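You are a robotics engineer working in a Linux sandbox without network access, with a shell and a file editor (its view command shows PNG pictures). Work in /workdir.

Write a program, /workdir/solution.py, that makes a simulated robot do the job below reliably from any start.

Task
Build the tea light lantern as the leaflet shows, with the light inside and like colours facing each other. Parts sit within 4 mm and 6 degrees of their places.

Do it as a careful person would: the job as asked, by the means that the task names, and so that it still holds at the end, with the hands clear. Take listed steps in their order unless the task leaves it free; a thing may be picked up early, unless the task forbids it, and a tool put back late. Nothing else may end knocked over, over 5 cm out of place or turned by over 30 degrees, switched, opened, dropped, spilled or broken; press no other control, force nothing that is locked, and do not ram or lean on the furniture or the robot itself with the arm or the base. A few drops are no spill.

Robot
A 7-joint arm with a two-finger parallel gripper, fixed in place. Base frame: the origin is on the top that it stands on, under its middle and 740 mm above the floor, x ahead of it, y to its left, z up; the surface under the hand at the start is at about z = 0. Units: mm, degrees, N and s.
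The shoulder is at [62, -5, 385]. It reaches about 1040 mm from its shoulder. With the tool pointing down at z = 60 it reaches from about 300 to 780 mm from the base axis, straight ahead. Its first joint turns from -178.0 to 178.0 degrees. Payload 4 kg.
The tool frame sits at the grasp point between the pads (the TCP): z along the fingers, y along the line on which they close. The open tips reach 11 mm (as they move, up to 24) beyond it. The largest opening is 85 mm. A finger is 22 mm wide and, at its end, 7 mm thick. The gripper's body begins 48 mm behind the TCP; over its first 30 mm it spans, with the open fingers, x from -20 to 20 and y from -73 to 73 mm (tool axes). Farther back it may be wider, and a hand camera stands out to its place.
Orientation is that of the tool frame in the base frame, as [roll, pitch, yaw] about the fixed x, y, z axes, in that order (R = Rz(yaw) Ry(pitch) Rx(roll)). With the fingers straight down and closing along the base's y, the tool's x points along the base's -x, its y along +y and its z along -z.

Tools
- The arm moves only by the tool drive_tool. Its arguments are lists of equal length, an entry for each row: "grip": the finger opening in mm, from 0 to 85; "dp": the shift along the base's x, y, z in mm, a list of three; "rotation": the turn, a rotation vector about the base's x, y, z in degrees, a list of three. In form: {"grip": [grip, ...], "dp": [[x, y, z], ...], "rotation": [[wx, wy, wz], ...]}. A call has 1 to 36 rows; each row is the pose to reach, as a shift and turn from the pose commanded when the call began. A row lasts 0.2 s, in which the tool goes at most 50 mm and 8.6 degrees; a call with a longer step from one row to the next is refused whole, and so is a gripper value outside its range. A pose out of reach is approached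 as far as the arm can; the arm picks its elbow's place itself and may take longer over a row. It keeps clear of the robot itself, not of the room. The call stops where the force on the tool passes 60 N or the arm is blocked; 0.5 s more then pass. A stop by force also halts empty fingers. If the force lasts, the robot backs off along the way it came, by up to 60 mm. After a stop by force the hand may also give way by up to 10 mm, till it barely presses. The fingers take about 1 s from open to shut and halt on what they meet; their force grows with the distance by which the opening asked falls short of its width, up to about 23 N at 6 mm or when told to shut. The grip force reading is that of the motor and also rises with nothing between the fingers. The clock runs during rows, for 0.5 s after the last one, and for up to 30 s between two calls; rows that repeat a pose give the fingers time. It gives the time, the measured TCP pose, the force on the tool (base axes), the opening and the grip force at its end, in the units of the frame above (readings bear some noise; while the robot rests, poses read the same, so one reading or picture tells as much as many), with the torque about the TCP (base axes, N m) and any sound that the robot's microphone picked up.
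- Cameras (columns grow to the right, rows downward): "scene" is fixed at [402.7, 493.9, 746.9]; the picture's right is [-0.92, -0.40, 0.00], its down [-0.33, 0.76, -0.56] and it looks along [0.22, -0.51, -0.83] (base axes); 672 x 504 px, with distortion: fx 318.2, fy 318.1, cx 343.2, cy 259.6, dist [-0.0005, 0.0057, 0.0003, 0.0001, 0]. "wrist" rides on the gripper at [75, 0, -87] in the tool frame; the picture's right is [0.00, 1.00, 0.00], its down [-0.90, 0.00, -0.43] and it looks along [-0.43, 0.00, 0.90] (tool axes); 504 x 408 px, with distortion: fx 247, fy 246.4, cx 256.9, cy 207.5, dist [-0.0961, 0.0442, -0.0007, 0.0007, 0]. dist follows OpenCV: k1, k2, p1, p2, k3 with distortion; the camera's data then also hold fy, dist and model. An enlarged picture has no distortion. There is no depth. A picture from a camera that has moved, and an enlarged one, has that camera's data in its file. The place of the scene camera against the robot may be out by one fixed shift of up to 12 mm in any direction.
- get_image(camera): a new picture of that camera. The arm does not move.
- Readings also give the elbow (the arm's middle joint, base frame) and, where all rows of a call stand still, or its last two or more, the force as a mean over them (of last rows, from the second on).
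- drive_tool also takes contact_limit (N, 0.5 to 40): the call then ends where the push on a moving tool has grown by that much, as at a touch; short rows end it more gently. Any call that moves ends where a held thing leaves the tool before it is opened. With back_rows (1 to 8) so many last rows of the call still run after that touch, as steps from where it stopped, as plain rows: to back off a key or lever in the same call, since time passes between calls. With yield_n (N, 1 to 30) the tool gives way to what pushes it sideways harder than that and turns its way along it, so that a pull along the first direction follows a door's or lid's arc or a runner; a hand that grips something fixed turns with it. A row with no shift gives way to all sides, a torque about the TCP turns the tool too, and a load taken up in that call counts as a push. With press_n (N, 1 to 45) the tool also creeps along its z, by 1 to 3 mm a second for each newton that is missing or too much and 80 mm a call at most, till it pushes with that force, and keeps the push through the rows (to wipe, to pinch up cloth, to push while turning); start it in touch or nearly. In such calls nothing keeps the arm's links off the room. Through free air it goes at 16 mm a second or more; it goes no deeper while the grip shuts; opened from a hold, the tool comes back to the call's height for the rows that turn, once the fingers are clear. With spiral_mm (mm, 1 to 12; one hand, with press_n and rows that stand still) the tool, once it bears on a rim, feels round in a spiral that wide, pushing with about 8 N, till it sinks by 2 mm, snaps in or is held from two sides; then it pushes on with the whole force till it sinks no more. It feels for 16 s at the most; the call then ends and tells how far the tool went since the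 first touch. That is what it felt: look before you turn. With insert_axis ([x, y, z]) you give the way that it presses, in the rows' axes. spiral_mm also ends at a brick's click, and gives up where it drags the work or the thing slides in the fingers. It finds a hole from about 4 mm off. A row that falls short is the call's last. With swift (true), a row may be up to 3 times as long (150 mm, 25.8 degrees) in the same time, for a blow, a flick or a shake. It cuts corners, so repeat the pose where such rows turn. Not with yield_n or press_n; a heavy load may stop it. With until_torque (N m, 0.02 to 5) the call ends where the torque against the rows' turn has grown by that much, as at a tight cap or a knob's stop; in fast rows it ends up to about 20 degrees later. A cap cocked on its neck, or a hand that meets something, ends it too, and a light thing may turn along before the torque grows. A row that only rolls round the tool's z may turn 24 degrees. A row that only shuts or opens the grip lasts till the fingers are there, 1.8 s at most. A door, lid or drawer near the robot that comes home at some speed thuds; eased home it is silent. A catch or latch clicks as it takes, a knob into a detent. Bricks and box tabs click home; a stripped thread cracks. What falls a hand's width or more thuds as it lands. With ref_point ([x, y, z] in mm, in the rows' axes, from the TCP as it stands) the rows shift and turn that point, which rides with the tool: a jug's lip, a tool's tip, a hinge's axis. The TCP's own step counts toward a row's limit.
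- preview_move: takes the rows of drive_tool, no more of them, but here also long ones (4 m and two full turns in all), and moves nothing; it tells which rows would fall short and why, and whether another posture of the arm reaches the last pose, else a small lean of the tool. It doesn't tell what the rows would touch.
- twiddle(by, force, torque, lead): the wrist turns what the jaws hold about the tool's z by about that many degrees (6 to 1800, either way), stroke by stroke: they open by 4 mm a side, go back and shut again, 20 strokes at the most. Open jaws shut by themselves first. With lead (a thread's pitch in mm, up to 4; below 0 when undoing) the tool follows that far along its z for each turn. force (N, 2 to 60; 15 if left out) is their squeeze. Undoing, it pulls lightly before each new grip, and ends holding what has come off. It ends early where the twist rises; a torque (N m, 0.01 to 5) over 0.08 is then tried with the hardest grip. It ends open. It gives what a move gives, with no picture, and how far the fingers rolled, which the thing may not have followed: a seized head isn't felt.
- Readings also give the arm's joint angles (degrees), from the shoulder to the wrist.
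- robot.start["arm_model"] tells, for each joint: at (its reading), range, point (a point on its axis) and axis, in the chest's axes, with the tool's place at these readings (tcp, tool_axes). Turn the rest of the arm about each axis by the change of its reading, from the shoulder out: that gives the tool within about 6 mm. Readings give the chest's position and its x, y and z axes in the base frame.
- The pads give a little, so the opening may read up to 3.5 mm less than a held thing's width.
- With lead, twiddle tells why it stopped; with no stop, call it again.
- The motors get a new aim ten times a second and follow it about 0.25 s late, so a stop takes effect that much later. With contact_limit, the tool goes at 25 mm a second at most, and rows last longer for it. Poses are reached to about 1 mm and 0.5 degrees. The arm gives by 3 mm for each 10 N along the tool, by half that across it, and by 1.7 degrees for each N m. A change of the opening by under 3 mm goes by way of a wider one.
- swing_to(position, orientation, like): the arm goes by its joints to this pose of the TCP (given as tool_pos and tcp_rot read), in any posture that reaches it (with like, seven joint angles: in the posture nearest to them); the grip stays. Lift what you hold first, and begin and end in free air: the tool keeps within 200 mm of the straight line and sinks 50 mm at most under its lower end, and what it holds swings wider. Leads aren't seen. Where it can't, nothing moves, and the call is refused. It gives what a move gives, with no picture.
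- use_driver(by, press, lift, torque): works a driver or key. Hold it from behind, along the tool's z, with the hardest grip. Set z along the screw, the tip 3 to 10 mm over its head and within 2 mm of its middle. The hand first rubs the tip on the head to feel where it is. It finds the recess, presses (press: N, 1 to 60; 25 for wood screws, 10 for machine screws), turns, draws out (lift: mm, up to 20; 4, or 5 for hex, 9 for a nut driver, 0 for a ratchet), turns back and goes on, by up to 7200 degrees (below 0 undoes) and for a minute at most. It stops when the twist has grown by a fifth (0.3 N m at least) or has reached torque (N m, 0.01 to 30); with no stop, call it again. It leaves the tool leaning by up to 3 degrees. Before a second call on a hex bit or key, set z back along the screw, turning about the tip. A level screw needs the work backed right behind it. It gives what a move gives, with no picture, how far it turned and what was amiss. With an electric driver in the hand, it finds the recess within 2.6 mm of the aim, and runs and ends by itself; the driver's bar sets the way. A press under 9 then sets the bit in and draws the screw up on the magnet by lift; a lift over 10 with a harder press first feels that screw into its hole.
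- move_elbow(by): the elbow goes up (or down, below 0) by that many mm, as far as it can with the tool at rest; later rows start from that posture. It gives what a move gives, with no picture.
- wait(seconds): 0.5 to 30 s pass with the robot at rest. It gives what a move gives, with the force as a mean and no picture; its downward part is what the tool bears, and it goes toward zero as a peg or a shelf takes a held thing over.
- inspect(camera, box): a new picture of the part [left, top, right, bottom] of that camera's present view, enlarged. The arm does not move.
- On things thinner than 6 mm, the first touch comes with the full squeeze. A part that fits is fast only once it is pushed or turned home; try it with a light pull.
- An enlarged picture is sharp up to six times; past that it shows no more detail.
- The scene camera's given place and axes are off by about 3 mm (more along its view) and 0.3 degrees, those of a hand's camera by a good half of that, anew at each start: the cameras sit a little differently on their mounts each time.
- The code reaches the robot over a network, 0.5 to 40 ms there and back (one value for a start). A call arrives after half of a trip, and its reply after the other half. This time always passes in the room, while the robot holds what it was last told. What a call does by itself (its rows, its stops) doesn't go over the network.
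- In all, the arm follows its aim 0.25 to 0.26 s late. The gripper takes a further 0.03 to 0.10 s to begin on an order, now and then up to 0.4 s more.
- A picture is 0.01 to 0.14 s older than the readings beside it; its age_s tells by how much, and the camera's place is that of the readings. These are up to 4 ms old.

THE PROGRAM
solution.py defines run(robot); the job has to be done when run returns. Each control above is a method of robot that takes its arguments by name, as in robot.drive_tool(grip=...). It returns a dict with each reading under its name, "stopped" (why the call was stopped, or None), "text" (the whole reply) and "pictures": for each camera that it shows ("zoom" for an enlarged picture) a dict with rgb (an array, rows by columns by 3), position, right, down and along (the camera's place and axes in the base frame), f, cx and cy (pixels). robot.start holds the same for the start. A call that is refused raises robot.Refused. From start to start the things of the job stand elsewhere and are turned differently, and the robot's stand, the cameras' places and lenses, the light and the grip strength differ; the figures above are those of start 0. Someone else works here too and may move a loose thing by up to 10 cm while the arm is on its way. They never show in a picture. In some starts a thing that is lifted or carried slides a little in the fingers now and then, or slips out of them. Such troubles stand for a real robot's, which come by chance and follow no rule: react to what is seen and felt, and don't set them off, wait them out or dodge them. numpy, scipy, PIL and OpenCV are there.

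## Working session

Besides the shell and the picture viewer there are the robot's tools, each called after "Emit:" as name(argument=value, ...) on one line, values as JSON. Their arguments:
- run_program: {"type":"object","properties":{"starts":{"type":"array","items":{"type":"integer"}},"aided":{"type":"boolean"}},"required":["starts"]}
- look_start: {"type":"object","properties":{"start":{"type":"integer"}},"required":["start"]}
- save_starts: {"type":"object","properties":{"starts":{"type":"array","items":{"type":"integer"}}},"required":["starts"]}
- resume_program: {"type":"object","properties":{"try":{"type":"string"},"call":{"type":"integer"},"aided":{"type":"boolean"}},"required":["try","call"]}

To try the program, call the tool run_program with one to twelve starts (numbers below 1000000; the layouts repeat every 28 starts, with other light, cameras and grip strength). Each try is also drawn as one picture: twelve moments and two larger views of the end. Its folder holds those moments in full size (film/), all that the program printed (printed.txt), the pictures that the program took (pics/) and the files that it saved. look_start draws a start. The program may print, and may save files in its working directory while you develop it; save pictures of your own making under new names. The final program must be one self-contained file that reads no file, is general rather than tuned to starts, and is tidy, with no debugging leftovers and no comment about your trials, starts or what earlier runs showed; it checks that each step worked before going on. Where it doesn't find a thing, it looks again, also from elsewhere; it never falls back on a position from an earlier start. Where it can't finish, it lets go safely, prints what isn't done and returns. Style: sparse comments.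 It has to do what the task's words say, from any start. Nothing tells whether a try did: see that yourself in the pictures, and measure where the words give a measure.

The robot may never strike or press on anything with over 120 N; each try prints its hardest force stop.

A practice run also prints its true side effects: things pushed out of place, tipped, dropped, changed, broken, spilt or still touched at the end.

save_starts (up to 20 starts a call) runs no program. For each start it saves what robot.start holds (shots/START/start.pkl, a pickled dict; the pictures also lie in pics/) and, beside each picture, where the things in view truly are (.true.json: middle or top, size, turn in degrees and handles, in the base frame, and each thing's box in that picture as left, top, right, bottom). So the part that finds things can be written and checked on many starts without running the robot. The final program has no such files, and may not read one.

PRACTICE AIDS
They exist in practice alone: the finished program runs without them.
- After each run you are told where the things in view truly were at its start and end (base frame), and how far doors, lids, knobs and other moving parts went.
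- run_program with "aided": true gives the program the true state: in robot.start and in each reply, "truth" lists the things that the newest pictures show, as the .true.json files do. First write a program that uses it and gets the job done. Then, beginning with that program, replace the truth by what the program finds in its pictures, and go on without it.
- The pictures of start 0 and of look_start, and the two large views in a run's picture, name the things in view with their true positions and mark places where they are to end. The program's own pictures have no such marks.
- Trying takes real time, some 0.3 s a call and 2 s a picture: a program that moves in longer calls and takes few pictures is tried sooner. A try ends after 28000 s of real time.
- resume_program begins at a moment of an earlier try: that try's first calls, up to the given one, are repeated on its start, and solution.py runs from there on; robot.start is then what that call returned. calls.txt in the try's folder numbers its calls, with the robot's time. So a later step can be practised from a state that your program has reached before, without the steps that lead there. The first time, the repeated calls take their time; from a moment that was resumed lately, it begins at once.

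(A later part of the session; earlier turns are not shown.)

View /workdir/v/m.png

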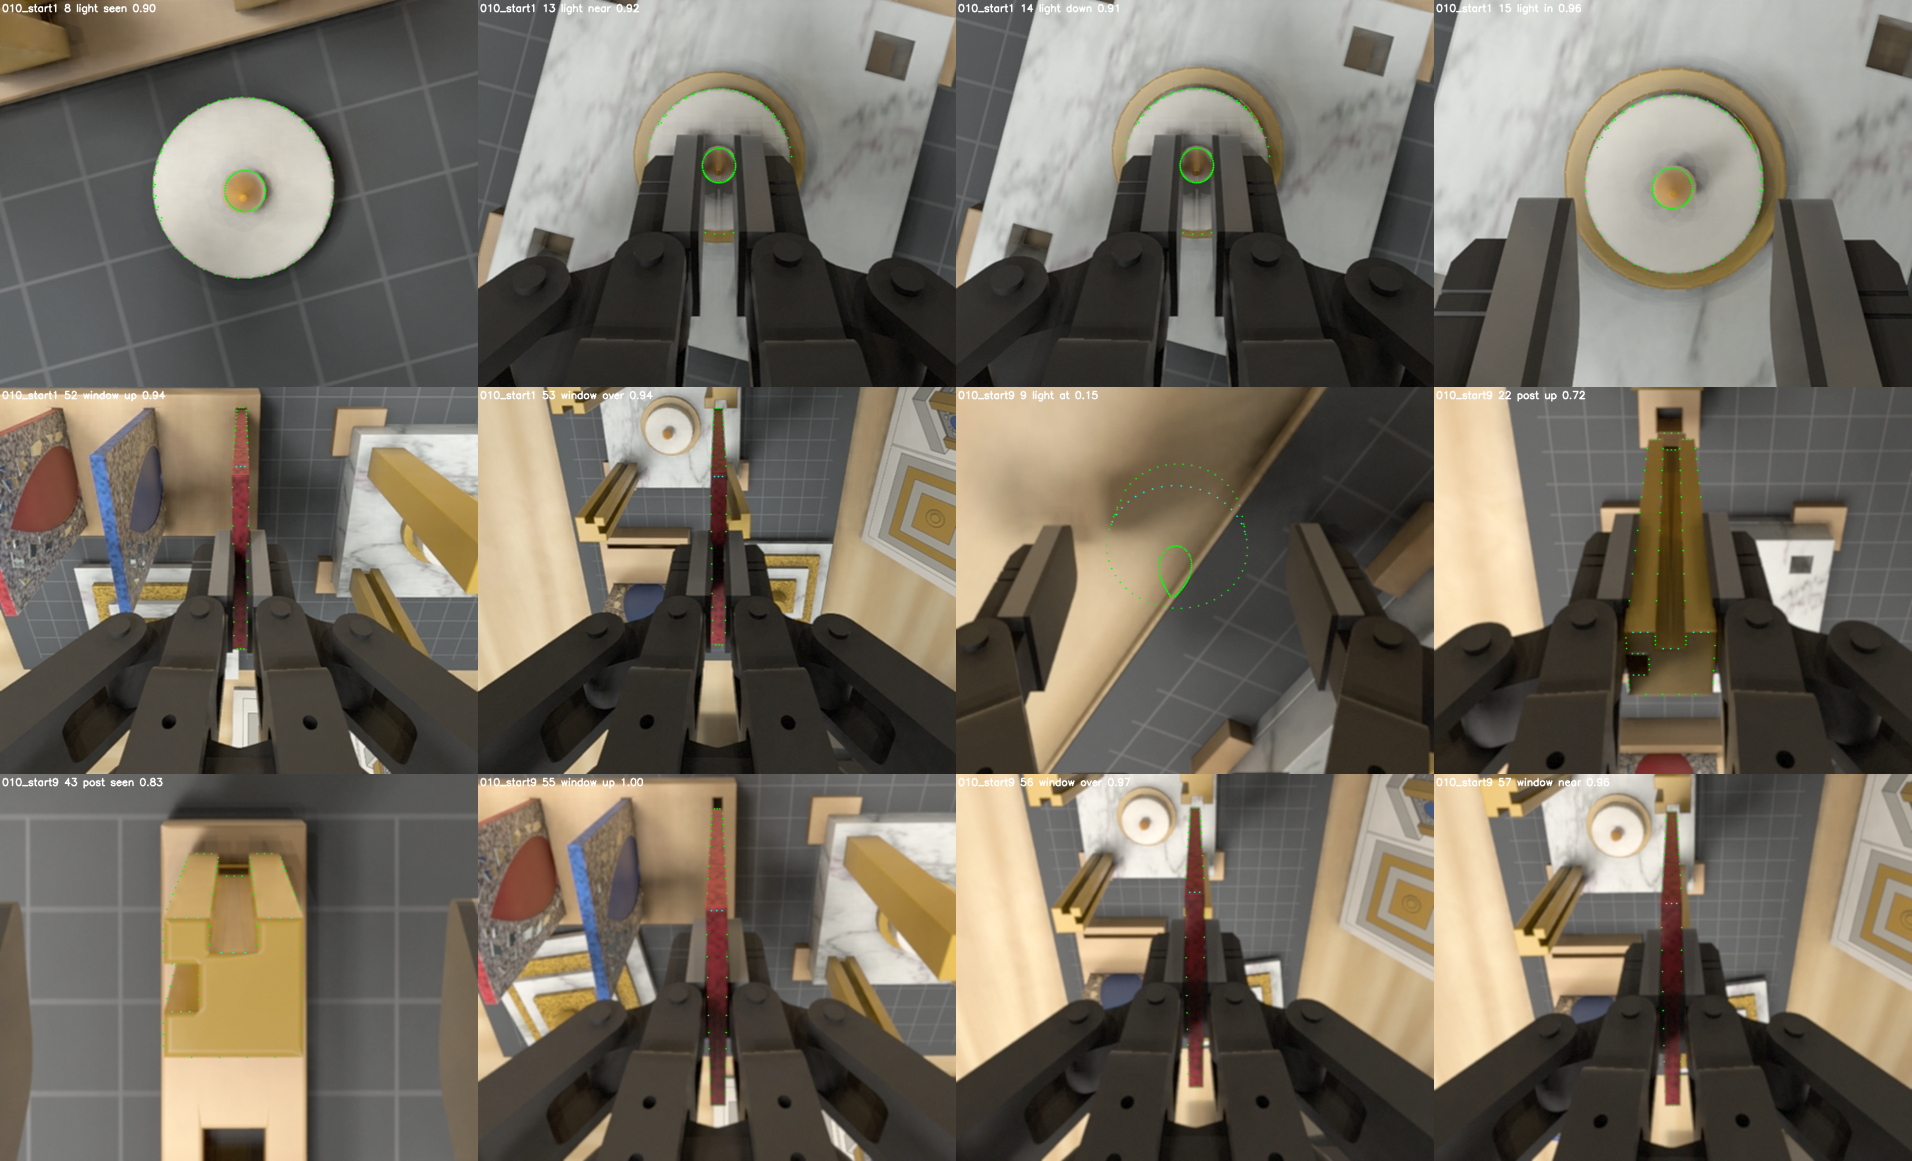

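```bash
cd /workdir; ls; ls src runs; wc -l src/*; cat src/a_base.py src/b_arm.py
```

```text
all.txt
data
dev.py
dimfit.py
lib0.py
lib1.py
lib2.py
mont.py
pics
runs
shots
show.py
solution.py
src
start0
t1.py
t2.py
t3.py
t3h.py
t4.py
t5.py
t6.py
t_ba.py
t_geo.py
t_null.py
t_null2.py
tab.py
tools.py
v
runs:
002_start1
004_start1
005_start1
006_start1
007_start4
008_start0
008_start15
008_start17
008_start27
008_start8
008_start9
009_start1
009_start9
010_start1
010_start27
010_start8
010_start9

src:
a_base.py
b_arm.py
b_shapes.py
c_vision.py
exp1.py
   92 src/a_base.py
  196 src/b_arm.py
   88 src/b_shapes.py
  190 src/c_vision.py
  117 src/exp1.py
  683 total
"""Builds the tea light lantern: light, four posts, red panels, blue panels, roof.

Poses are 4x4 matrices in the base frame (mm, degrees). The kit frame has its origin under the
plinth's middle, x towards the rack of posts and y away from the leaflet.
"""
import itertools

import cv2
import numpy as np
from numpy.linalg import inv, norm
from scipy.interpolate import CubicSpline
from scipy.spatial.transform import Rotation

# ---------------------------------------------------------------- poses

FLIP = np.diag([1.0, -1.0, -1.0, 1.0])


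def pose(p=(0, 0, 0), yaw=0, tilt=(0, 0)):
    return nudge(np.r_[p, 0, 0, yaw]) @ nudge(np.r_[0, 0, 0, tilt, 0])


def nudge(d):
    """Pose(s) from a shift and a rotation vector."""
    d = np.asarray(d, float)
    T = np.tile(np.eye(4), d.shape[:-1] + (1, 1))
    T[..., :3, :3] = Rotation.from_rotvec(np.radians(d[..., 3:])).as_matrix()
    T[..., :3, 3] = d[..., :3]
    return T


def rotvec(R):
    return Rotation.from_matrix(R[:3, :3]).as_rotvec(degrees=True)


def apply(T, P):
    return np.asarray(P, float) @ T[:3, :3].T + T[:3, 3]


def shifted(T, d):
    T = T.copy()
    T[:3, 3] += d
    return T


def raised(T, dz):
    return shifted(T, (0, 0, dz))


def wrap(angle):
    return (angle + 180) % 360 - 180


def lean(T):
    return np.degrees(np.arccos(np.clip(T[2, 2], -1, 1)))


def heading(T):
    """Yaw of a pose that is a turn about the vertical followed by a tilt."""
    return np.degrees(np.arctan2(T[1, 0] - T[0, 1], T[0, 0] + T[1, 1]))


def rigid(A):
    u, _, vt = np.linalg.svd(A)
    return u @ vt


def box_points(boxes, pitch):
    """Points on the faces of boxes given as (x0, x1, y0, y1, z0, z1)."""
    points = []
    for b in boxes:
        lo, hi = np.array(b[::2], float), np.array(b[1::2], float)
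        axes = [np.linspace(a, c, 2 + int((c - a) / pitch)) for a, c in zip(lo, hi)]
        grid = np.stack(np.meshgrid(*axes), -1).reshape(-1, 3)
        points.append(grid[((grid == lo) | (grid == hi)).any(1)])
    return np.vstack(points)


def clearance(points, solids):
    """Least distance from points to solids, each a (pose, box); negative inside."""
    least = np.inf
    for T, b in solids:
        Q = (points - T[:3, 3]) @ T[:3, :3]
        out = np.maximum(np.array(b[::2]) - Q, Q - np.array(b[1::2]))
        least = min(least, (norm(np.maximum(out, 0), axis=1) + np.minimum(out.max(1), 0)).min())
    return least


class Failure(Exception):
    pass


# ---------------------------------------------------------------- the robot

SHOULDER = np.array([60.0, 0.0, 385.0])
UPPER_ARM, FOREARM, HAND = 420.8, 314.3, 309.5
STAND = [(np.eye(4), b) for b in ((-95, 130, -135, 225, 0, 102), (10, 110, -50, 50, 0, 440),
                                  (-105, -15, 120, 210, 0, 900))]


def finger_reach(gap):
    """How far the finger tips stand out beyond the TCP."""
    return 24 - 57.15 * (0.996 - np.sqrt(1 - (gap / 114.3 - 0.088) ** 2))


def finger_boxes(gap):
    tip, half = finger_reach(gap), gap / 2
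    one = [(-11, 11, half, half + 7.5, tip - 38, tip), (-12, 12, half + 5, half + 14, tip - 42, tip - 14),
           (-19, 19, half + 2, half + 30, -55, tip - 40)]
    return one + [(a, b, -d, -c, e, f) for a, b, c, d, e, f in one]


def hand_points(gap):
    near = finger_boxes(gap) + [(-20, 20, -73, 73, -78, -48), (50, 100, -22, 22, -120, -72),
                                (-70, -35, -22, 22, -130, -75), (-38, 38, -60, 60, -100, -78)]
    far = [(-42, 42, -42, 42, -350, -100), (30, 90, -50, 50, -200, -135)]
    return np.vstack([box_points(near, 17), box_points(far, 35)])


def bearing(T):
    """Direction of the wrist, seen from the shoulder."""
    wrist = T[:3, 3] - HAND * T[:3, 2] - SHOULDER
    return np.degrees(np.arctan2(wrist[1], wrist[0]))


def top_elbow(T):
    """Wrist and highest elbow for a tool pose, from the shoulder; None if out of reach."""
    wrist = T[:3, 3] - HAND * T[:3, 2] - SHOULDER
    d = norm(wrist)
    if not 252 < d < 727 or np.hypot(*wrist[:2]) < 150:
        return None
    along = wrist / d
    up = np.array([0, 0, 1.0]) - along * along[2]
    a = (d * d + UPPER_ARM ** 2 - FOREARM ** 2) / (2 * d)
    return wrist, along * a + up / norm(up) * np.sqrt(UPPER_ARM ** 2 - a * a)


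def strain(T):
    """Cost of a tool pose for the arm: 0 at ease, infinite beyond its joints' ranges."""
    links = top_elbow(T)
    if links is None or T[2, 2] > -0.2:
        return np.inf
    wrist, elbow = links
    bend = np.degrees(np.arccos(np.clip((wrist - elbow) @ T[:3, 2] / FOREARM, -1, 1)))
    twist = abs(wrap(heading(T @ FLIP) - bearing(T)))
    if bend > 110 or twist > 165:
        return np.inf
    d = norm(wrist)
    return (0.7 * max(0, d - 700) + 0.5 * max(0, 280 - d) + max(0, bend - 95)
            + 0.3 * max(0, twist - 110) + 0.01 * twist)


def to_coords(T, near=None):
    """Position, yaw and tilt of a tool pose; yaw is unwrapped about `near` or the arm's bearing."""
    near = bearing(T) if near is None else near
    yaw = near + wrap(heading(T @ FLIP) - near)
    return np.r_[T[:3, 3], yaw, rotvec(pose(yaw=-yaw) @ T @ FLIP)[:2]]


def from_coords(q):
    return pose(q[:3], q[3], q[4:]) @ FLIP


def steps(waypoints, step=40, turn=8):
    """Tool poses along straight legs between waypoints in coordinates."""
    poses = []
    for a, b in zip(waypoints, waypoints[1:]):
        n = int(np.ceil(max(norm(b[:3] - a[:3]) / step, norm(b[3:] - a[3:]) / turn) - 1e-6))
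        poses += [from_coords(a + (b - a) * (i + 1) / n) for i in range(n)]
    return poses


def find_route(start, goal, points, solids, margin, least_rise=0):
    """The lowest way up, across and down that is in reach and keeps `points` clear of the solids."""
    def lifted(q, z):
        while z > q[2] and strain(from_coords(np.r_[q[:2], z, q[3:]])) == np.inf:
            z -= 15
        return np.r_[q[:2], max(z, q[2]), q[3:]]

    middle = (start[:2] + goal[:2]) / 2 - SHOULDER[:2]
    easy = SHOULDER[:2] + middle * 450 / norm(middle)
    low = max(min(start[2], goal[2]), start[2] + least_rise if least_rise else 0)
    for z in low + np.arange(0, 301, 30):
        a, b = lifted(start, z), lifted(goal, z)
        stops = [[]] + [[np.r_[xy, z, start[3:]], np.r_[xy, z, goal[3:]]] for xy in (goal[:2], start[:2], easy)]
        for via in stops:
            across = [from_coords(a)] + steps([a] + via + [b], 18, 8)
            if any(strain(T) == np.inf for T in across[1:]):
                continue
            if all(clearance(np.vstack([apply(T, points) for T in across[k::4]]), solids) > margin
                   for k in range(min(4, len(across)))):
                return [start, a] + via + [b, goal]
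    return None


class Arm:
    def __init__(self, robot):
        self.robot = robot
        self.read(robot.start)
        self.aim = self.T.copy()
        self.opening = 85.0
        self.yaw = bearing(self.T) + robot.start["joint angles"][6]

    def read(self, reply):
        self.reply = reply
        self.T = np.eye(4)
        self.T[:3, :3] = Rotation.from_euler("xyz", reply["tcp_rot"], degrees=True).as_matrix()
        self.T[:3, 3] = reply["tool_pos"]
        self.gap = reply["finger_gap"]

    def coords(self):
        return to_coords(self.aim, self.yaw)

    def drive(self, poses, **options):
        """Runs through the poses; False if the arm was stopped or fell short."""
        for first in range(0, len(poses), 36):
            rows, begin = poses[first:first + 36], self.aim
            self.read(self.robot.drive_tool(
                grip=[float(self.opening)] * len(rows),
                dp=[(T[:3, 3] - begin[:3, 3]).tolist() for T in rows],
                rotation=[rotvec(T[:3, :3] @ begin[:3, :3].T).tolist() for T in rows], **options))
            short = "out of reach" in self.reply["text"] and norm(self.T[:3, 3] - rows[-1][:3, 3]) > 6
            done = not (self.reply["stopped"] or short)
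            if not done:
                miss = [norm(T[:3, 3] - self.T[:3, 3]) + norm(rotvec(inv(T) @ self.T)) for T in rows]
                rows = rows[:int(np.argmin(miss)) + 1]
            for T in rows:
                self.yaw = to_coords(T, self.yaw)[3]
            self.aim = rows[-1].copy()
            if not done:
                way = self.aim[:3, 3] - begin[:3, 3]
                if "row's line" in (self.reply["stopped"] or "") and norm(way) > 0:
                    self.aim[:3, 3] += way * ((self.T[:3, 3] - self.aim[:3, 3]) @ way) / (way @ way)
                else:
                    self.aim = self.T.copy()
                return False
        return True

    def follow(self, waypoints, step=40, **options):
        poses = steps(waypoints, step) or [self.aim]
        return self.drive(poses + poses[-1:], **options)

    def line(self, T, step=40, **options):
        return self.follow([self.coords(), to_coords(T, self.yaw)], step, **options)

    def slide(self, d, step=30, **options):
        return self.line(shifted(self.aim, d), step, **options)

    def servo(self, T, tolerance, point=(0, 0, 0), **options):
        """Corrects the aim until `point`, given in the tool frame, reads where T would put it."""
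        for _ in range(7):
            at = apply(self.T, point)
            shift, turn = apply(T, point) - at, rotvec(T[:3, :3] @ self.T[:3, :3].T)
            if norm(shift[:2]) < tolerance and abs(shift[2]) < 1.5 and norm(turn) < 0.5:
                break
            gain = 1 if norm(shift) > 3 else 0.6
            move = nudge(np.r_[at + gain * shift, turn * (norm(turn) > 0.25)]) @ pose(-at)
            if not self.line(move @ self.aim, 12, **options):
                return False
        return True

    def grip(self, opening):
        self.opening = opening
        self.drive([self.aim] * 2)

    def lift_elbow(self):
        """Turning the hand swings the elbow out sideways, where it could meet the room."""
        links = top_elbow(self.T)
        if links is None:
            return
        off = SHOULDER + links[1] - self.reply["elbow"]
        if norm(off) > 55 and off[2] > 3:
            self.read(self.robot.move_elbow(by=float(off[2] + 10)))

    def travel(self, waypoints):
        """Follows a route in pieces, with the elbow kept up; False if the arm was stopped."""
        piece, turned, last = [], 0, self.aim
        for T in steps(waypoints):
            swept = pose(yaw=wrap(bearing(T) - bearing(last)))
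            turned += norm(rotvec(T @ inv(swept @ last)))
            piece, last = piece + [T], T
            if turned > 55:
                if not self.drive(piece):
                    return False
                self.lift_elbow()
                piece, turned = [], 0
        return self.drive(piece + [last])
```

```bash
cd /workdir; cat src/b_shapes.py src/c_vision.py
```

```text
# ---------------------------------------------------------------- the parts

WHITE, GOLD, RED, BLUE, DARK = range(5)


def unit(v):
    return v / (norm(v, axis=-1, keepdims=True) + 1e-9)


def edge(a, b, one, two, tone, count=None):
    """Samples along an edge: point, direction, the normals of its two faces, tone and weight."""
    count = count or int(np.clip(norm(b - a) / 4, 3, 10))
    points = a + (b - a) * ((np.arange(count) + 1) / (count + 1))[:, None]
    weight = 0.3 if count == 1 else 1.5 / count ** 0.7
    return np.c_[points, np.tile(np.r_[unit(b - a), one, two, tone, weight], (count, 1))]


def sides(outline):
    ahead = np.roll(outline, -1, 0)
    return ahead, unit(np.c_[(ahead - outline)[:, ::-1] * (1, -1), np.zeros(len(outline))])


def rim(outline, z, tone, up=1):
    """The level edges of an outline, which runs anticlockwise round a body, clockwise round a hole."""
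    count = 1 if len(outline) > 20 else None
    return np.vstack([edge(np.r_[a, z], np.r_[b, z], (0, 0, up), n, tone, count)
                      for a, b, n in zip(outline, *sides(outline))])


def prism(outline, z0, z1, tone):
    normals = sides(outline)[1]
    rails = [edge(np.r_[a, z0], np.r_[a, z1], m, n, tone)
             for a, m, n in zip(outline, np.roll(normals, 1, 0), normals) if np.cross(m, n)[2] > 0]
    return np.vstack(rails + [rim(outline, z0, tone, -1), rim(outline, z1, tone)])


def lathe(radii, heights, count, tone, weight):
    """Samples of a smooth round surface; they have no direction."""
    z = np.linspace(heights[0], heights[-1], 2 * count + 1)[1::2]
    ring, rows = circle(1), []
    for r, slope, level in zip(*(CubicSpline(heights, radii)(z, order) for order in (0, 1)), z):
        n = unit(np.c_[ring, np.full(48, -slope)])
        rows.append(np.c_[ring * r, np.full(48, level), 0 * n, n, n, np.tile([tone, weight], (48, 1))])
    return np.vstack(rows)


def circle(radius, count=48):
    angles = np.arange(count) * 2 * np.pi / count
    return radius * np.c_[np.cos(angles), np.sin(angles)]


def oblong(a, b=None):
    return np.array([[1, -1], [1, 1], [-1, 1], [-1, -1]]) * np.array([a, b or a], float)


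def block(a, z0, z1):
    return -a, a, -a, a, z0, z1


class Shape:
    """Edge samples, the box that holds the part and boxes within it that hide its own edges."""

    def __init__(self, bounds, boxes, *rows):
        self.bounds, self.boxes, self.rows = bounds, boxes, np.vstack(rows)


PLINTH_TOP, SPACING = 32, 42
GROOVED = np.array([(-9, -9), (9, -9), (9, -3.1), (4.5, -3.1), (4.5, 3.1), (9, 3.1), (9, 9), (3.1, 9),
                    (3.1, 4.5), (-3.1, 4.5), (-3.1, 9), (-9, 9)])
STEPS = [(58 - 12 * k, 8.6 + 5 * k, 13.6 + 5 * k, (WHITE, GOLD)[k % 2]) for k in range(4)]

PLINTH = Shape(block(67, 0, 38), [block(57.5, 8, 31.8)], rim(oblong(58), 32, WHITE),
               rim(circle(25), 38, GOLD), rim(circle(19.8)[::-1], 38, GOLD),
               *[rim(oblong(6.25)[::-1] + c, 32, WHITE) for c in oblong(SPACING)])
LIGHT = Shape(block(19, 0, 38), [block(13, 0, 18), block(2.2, 18, 32)],
              rim(circle(19), 2.2, WHITE, -1), rim(circle(19), 18, WHITE), lathe((19, 19), (4, 16), 2, WHITE, 0.2),
              lathe((2.5, 3.9, 4.1, 3.4, 2.45, 1.3, 0.5), (20, 23, 26, 30, 33, 36, 38), 16, GOLD, 0.1))
POST = Shape(block(9, -17, 100), [(-9, 4.5, -9, 4.5, 0, 100), (3.1, 9, 3.1, 9, 0, 100), (-9, 9, -9, -3.1, 0, 100),
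                                  (-9, -3.1, -9, 9, 0, 100), block(6, -14, 0)],
             prism(GROOVED, 0, 100, GOLD), rim(oblong(6), -14, GOLD, -1))
PANEL_BOX = (-37, 37, -2.5, 2.5, 0, 99)
PANELS = {tone: Shape(PANEL_BOX, [PANEL_BOX], prism(oblong(37, 2.5), 0, 99, tone)) for tone in (RED, BLUE)}
for panel in PANELS.values():
    panel.rows[abs(panel.rows[:, 4]) > 0.5, 13] *= 2.5  # seen edge-on, only the short edges place it
ROOF = Shape(block(58, 0, 50), [block(*s[:3]) for s in STEPS] + [block(10, 28, 48)],
             *[rim(oblong(a), z, tone) for a, _, z, tone in STEPS])


# ---------------------------------------------------------------- seeing

TRUST = np.array([0.4, 0.4, 0.8, 0.7])


def ramp(x, zero, one):
    return np.clip((x - zero) / (one - zero), 0, 1)


def tones(rgb):
    """How white, gold, red, blue and dark each pixel is, from 0 to 1."""
    r, g, b = cv2.split(rgb + 5)
    warm, ruddy = (r - b) / (r + b), (r - g) / (r + g)
    white = ramp(np.log(b), 3.3, 5.4) * ramp(abs(warm - 0.03), 0.3, 0.08)
    gold = ramp(warm, 0.15, 0.55) * ramp(ruddy, 0.45, 0.3)
    dark = ramp(np.log(r), 5.2, 4.0) * ramp(abs(warm), 0.3, 0.12)
    return np.dstack([white, gold, ramp(ruddy, 0.18, 0.45), ramp(-warm, 0.06, 0.3), dark])


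def sample(image, uv):
    flat = uv.reshape(len(uv), -1, 2).astype(np.float32)
    found = cv2.remap(image, flat, None, cv2.INTER_LINEAR, borderMode=cv2.BORDER_REPLICATE)
    return found.reshape(uv.shape[:-1] + image.shape[2:])


def blocked(eye, points, solids):
    """Which points lie behind one of the solids."""
    hidden = np.zeros(len(points), bool)
    for T, b in solids:
        origin = (eye - T[:3, 3]) @ T[:3, :3]
        ray = (points - eye) @ T[:3, :3] + 1e-9
        lo, hi = (np.array(b[::2]) - origin) / ray, (np.array(b[1::2]) - origin) / ray
        enter, leave = np.minimum(lo, hi).max(1), np.maximum(lo, hi).min(1)
        hidden |= (enter < leave) & (enter < 1) & (leave > 0)
    return hidden


class View:
    """A picture, its camera (corrected by `mount`) and the solids that may hide things in it."""

    def __init__(self, picture, mount=np.zeros(6), screens=()):
        self.lens, self.screens = picture, list(screens)
        self.given = pose(picture["position"])
        self.given[:3, :3] = rigid(np.array([picture[k] for k in ("right", "down", "along")]).T)
        self.T = self.given @ nudge(mount)
        self.rgb = cv2.GaussianBlur(picture["rgb"].astype(np.float32), (0, 0), 0.7)
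        self.tones = tones(self.rgb)
        self.size = np.array(self.rgb.shape[1::-1])

    def project(self, P, T=None):
        T, lens = self.T if T is None else T, self.lens
        Q = (P - T[:3, 3]) @ T[:3, :3]
        x, y = np.moveaxis(Q[..., :2] / np.maximum(Q[..., 2:], 1), -1, 0)
        if lens.get("dist") is not None:
            k1, k2, p1, p2, k3 = lens["dist"]
            r = np.minimum(x * x + y * y, 3)
            s = 1 + r * (k1 + r * (k2 + r * k3))
            x, y = x * s + 2 * p1 * x * y + p2 * (r + 2 * x * x), y * s + 2 * p2 * x * y + p1 * (r + 2 * y * y)
        return np.stack([lens["cx"] + lens["f"] * x, lens["cy"] + lens.get("fy", lens["f"]) * y], -1)

    def inside(self, uv, border=3):
        return ((uv > border) & (uv < self.size - 1 - border)).all(-1)

    def scale(self, P):
        """Pixels per millimetre at a point."""
        return self.lens["f"] / max((P - self.T[:3, 3]) @ self.T[:3, 2], 20)

    def shows(self, P):
        return self.inside(self.project(P)) & ~blocked(self.T[:3, 3], P, self.screens)

    def edges(self, shape, T, others=()):
        """The shape's samples that can be seen at a pose: rows, outward steps and which are outline."""
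        eye = apply(inv(T), self.T[:3, 3])
        P, along, one, two = (shape.rows[:, k:k + 3] for k in (0, 3, 6, 9))
        sight = unit(eye - P)
        a, b = (one * sight).sum(1), (two * sight).sum(1)
        smooth = ~along.any(1)
        along = np.where(smooth[:, None], np.cross(one, sight), along)
        across = unit(np.cross(along, sight))
        across *= np.sign((across * (one + two)).sum(1, keepdims=True))
        seen = np.where(smooth, abs(a) < 0.08, np.maximum(a, b) > 0.04) & (abs((along * sight).sum(1)) < 0.999)
        seen &= ~blocked(eye, P + 0.6 * sight + 0.3 * (one + two), [(np.eye(4), box) for box in shape.boxes])
        seen &= self.shows(apply(T, P)) & ~blocked(self.T[:3, 3], apply(T, P + sight), others)
        outline = smooth | (np.minimum(a, b) < 0.04)
        return shape.rows[seen], across[seen], outline[seen]

    def profiles(self, P, outward, tone, outline, offsets):
        """Evidence for an edge at pixel offsets across each sample, and the plain gradient there."""
        uv = self.project(P)
        normal = unit(self.project(P + 0.1 * outward) - uv)
        at = uv[:, None] + offsets[:, None] * normal[:, None]
        side = normal[:, None, ::-1] * (1.2, -1.2)
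        near, far = (sum(sample(self.rgb, at + k * normal[:, None] + j * side) for j in (-1, 0, 1)) / 3
                     for k in (-0.8, 0.8))
        gradient = norm(far - near, axis=-1)
        strength = gradient / (gradient + 5 + 0.03 * (near + far).sum(-1))
        inner, outer = (sample(self.tones, at + k * normal[:, None])[np.arange(len(P)), :, tone] for k in (-2.5, 2.5))
        trust = TRUST[tone][:, None]
        agreement = np.where(outline[:, None], 1 - trust + trust * np.clip(3 * (inner - outer), -1, 1), 0.7).clip(0.05)
        return uv, normal, strength * agreement, gradient


def rough_scores(view, shape, guess, poses, others):
    """How well the colours inside and outside a shape's outline agree with each pose."""
    rows, outward, outline = view.edges(shape, guess, others)
    rows, outward = rows[outline], outward[outline]
    if len(rows) < 6:
        return np.zeros(len(poses))
    scores = 0
    for depth in (0.9, 2.2):
        for sign in (1, -1):
            P = (rows[:, :3] - sign * depth * outward) @ poses[:, :3, :3].transpose(0, 2, 1) + poses[:, None, :3, 3]
            found = sample(view.tones, view.project(P))[:, np.arange(len(rows)), rows[:, 12].astype(int)]
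            scores = scores + sign * found @ rows[:, 13]
    return scores / rows[:, 13].sum()


def refine(views, shape, guess, pivot, sigma, d, others=(), reaches=(2.5, 1.5, 0.8, 0.4, 0.3)):
    """Moves a shape's edges onto those of the pictures, from the change d of `guess` about `pivot`.

    With twelve values in sigma and d, the last six change the camera's mount.
    Returns the change, the mean evidence along the edges and the share of the outline found.
    """
    def placed(d):
        return pivot @ nudge(d[:6]) @ inv(pivot) @ guess

    def camera(view, d):
        return view.given @ nudge(d[6:]) if len(d) > 6 else view.T

    def misses(d, matches):
        T = placed(d)
        return np.concatenate([((view.project(apply(T, P), camera(view, d)) - uv) * normal).sum(1) / noise
                               for view, P, uv, normal, noise in matches])

    for reach in reaches + (0,):
        T, matches, weights, marks = placed(d), [], [], []
        for view in views:
            view.T = camera(view, d)
            rows, outward, outline = view.edges(shape, T, others)
            if not len(rows):
                continue
            P = apply(T, rows[:, :3])
            scale = view.scale(P.mean(0))
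            span = max(reach * scale, 2) + 1
            offsets = np.linspace(-span, span, 2 * int(min(2 * span, 24)) + 1)
            uv, normal, evidence, gradient = view.profiles(
                P, outward @ T[:3, :3].T, rows[:, 12].astype(int), outline, offsets)
            before, here, after = gradient[:, :-2], gradient[:, 1:-1], gradient[:, 2:]
            merit = evidence[:, 1:-1] * (1 - 0.4 * (offsets[1:-1] / span) ** 2) * (here >= np.maximum(before, after))
            pick = np.arange(len(P)), merit.argmax(1)
            vertex = (before - after)[pick] / np.minimum(2 * (before - 2 * here + after)[pick], -1e-6)
            offset = offsets[1:-1][pick[1]] + np.clip(vertex, -1, 1) * (offsets[1] - offsets[0])
            noise = 0.35 + 0.08 * scale
            matches.append((view, rows[:, :3], uv + offset[:, None] * normal, normal, noise))
            weights.append(rows[:, 13] * ramp(merit[pick], 0.08, 0.45))
            marks.append(np.c_[merit[pick] / (1 + (offset / noise / 2.5) ** 4), rows[:, 13], outline])
        if not matches:
            return d, 0, 0
        if not reach:
            merit, weight, outline = np.vstack(marks).T
            found = weight * outline @ ramp(merit, 0.1, 0.25) / max(weight @ outline, 2)
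            return d, weight @ merit / max(weight.sum(), 2), found
        r = misses(d, matches)
        J = np.stack([(misses(d + 0.01 * e, matches) - r) / 0.01 for e in np.eye(len(d))], 1)
        step = np.zeros(len(d))
        for width in max(1, 3 * reach) * np.array([3, 2, 1, 1, 1]):
            w = np.concatenate(weights) / (1 + ((r + J @ step) / width) ** 2) ** 2
            step = -np.linalg.solve(J.T * w @ J + np.diag(sigma ** -2.0), J.T * w @ r + d / sigma ** 2)
        d = d + step


def locate(views, shape, guess, sigma, pivot=None, others=(), tries=5):
    """The pose near `guess` that fits the pictures best, and the share of its outline that is there."""
    pivot, sigma = guess if pivot is None else pivot, np.array(sigma, float)
    dice = np.random.default_rng(0)
    draws = dice.normal(size=(3000, 6)) * dice.uniform(0.1, 1.3, (3000, 1))
    poses = pivot @ nudge(draws * sigma) @ inv(pivot) @ guess
    scores = sum(rough_scores(view, shape, guess, poses, others) for view in views) / len(views)
    scores -= 0.01 * (draws ** 2).sum(1)
    corners = np.c_[box_points([shape.bounds], 500), np.ones(8)].T
    starts = [np.zeros(6)]
    for _ in range(tries - 1):
        best = scores.argmax()
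        starts.append(draws[best] * sigma)
        scores[norm((poses - poses[best]) @ corners, axis=1).max(1) < 3] = -9
    fits = [refine(views, shape, guess, pivot, sigma, d, others) for d in starts]
    d, _, found = max(fits, key=lambda fit: fit[1] - 0.002 * norm(fit[0] / sigma) ** 2)
    return pivot @ nudge(d) @ inv(pivot) @ guess, found
```

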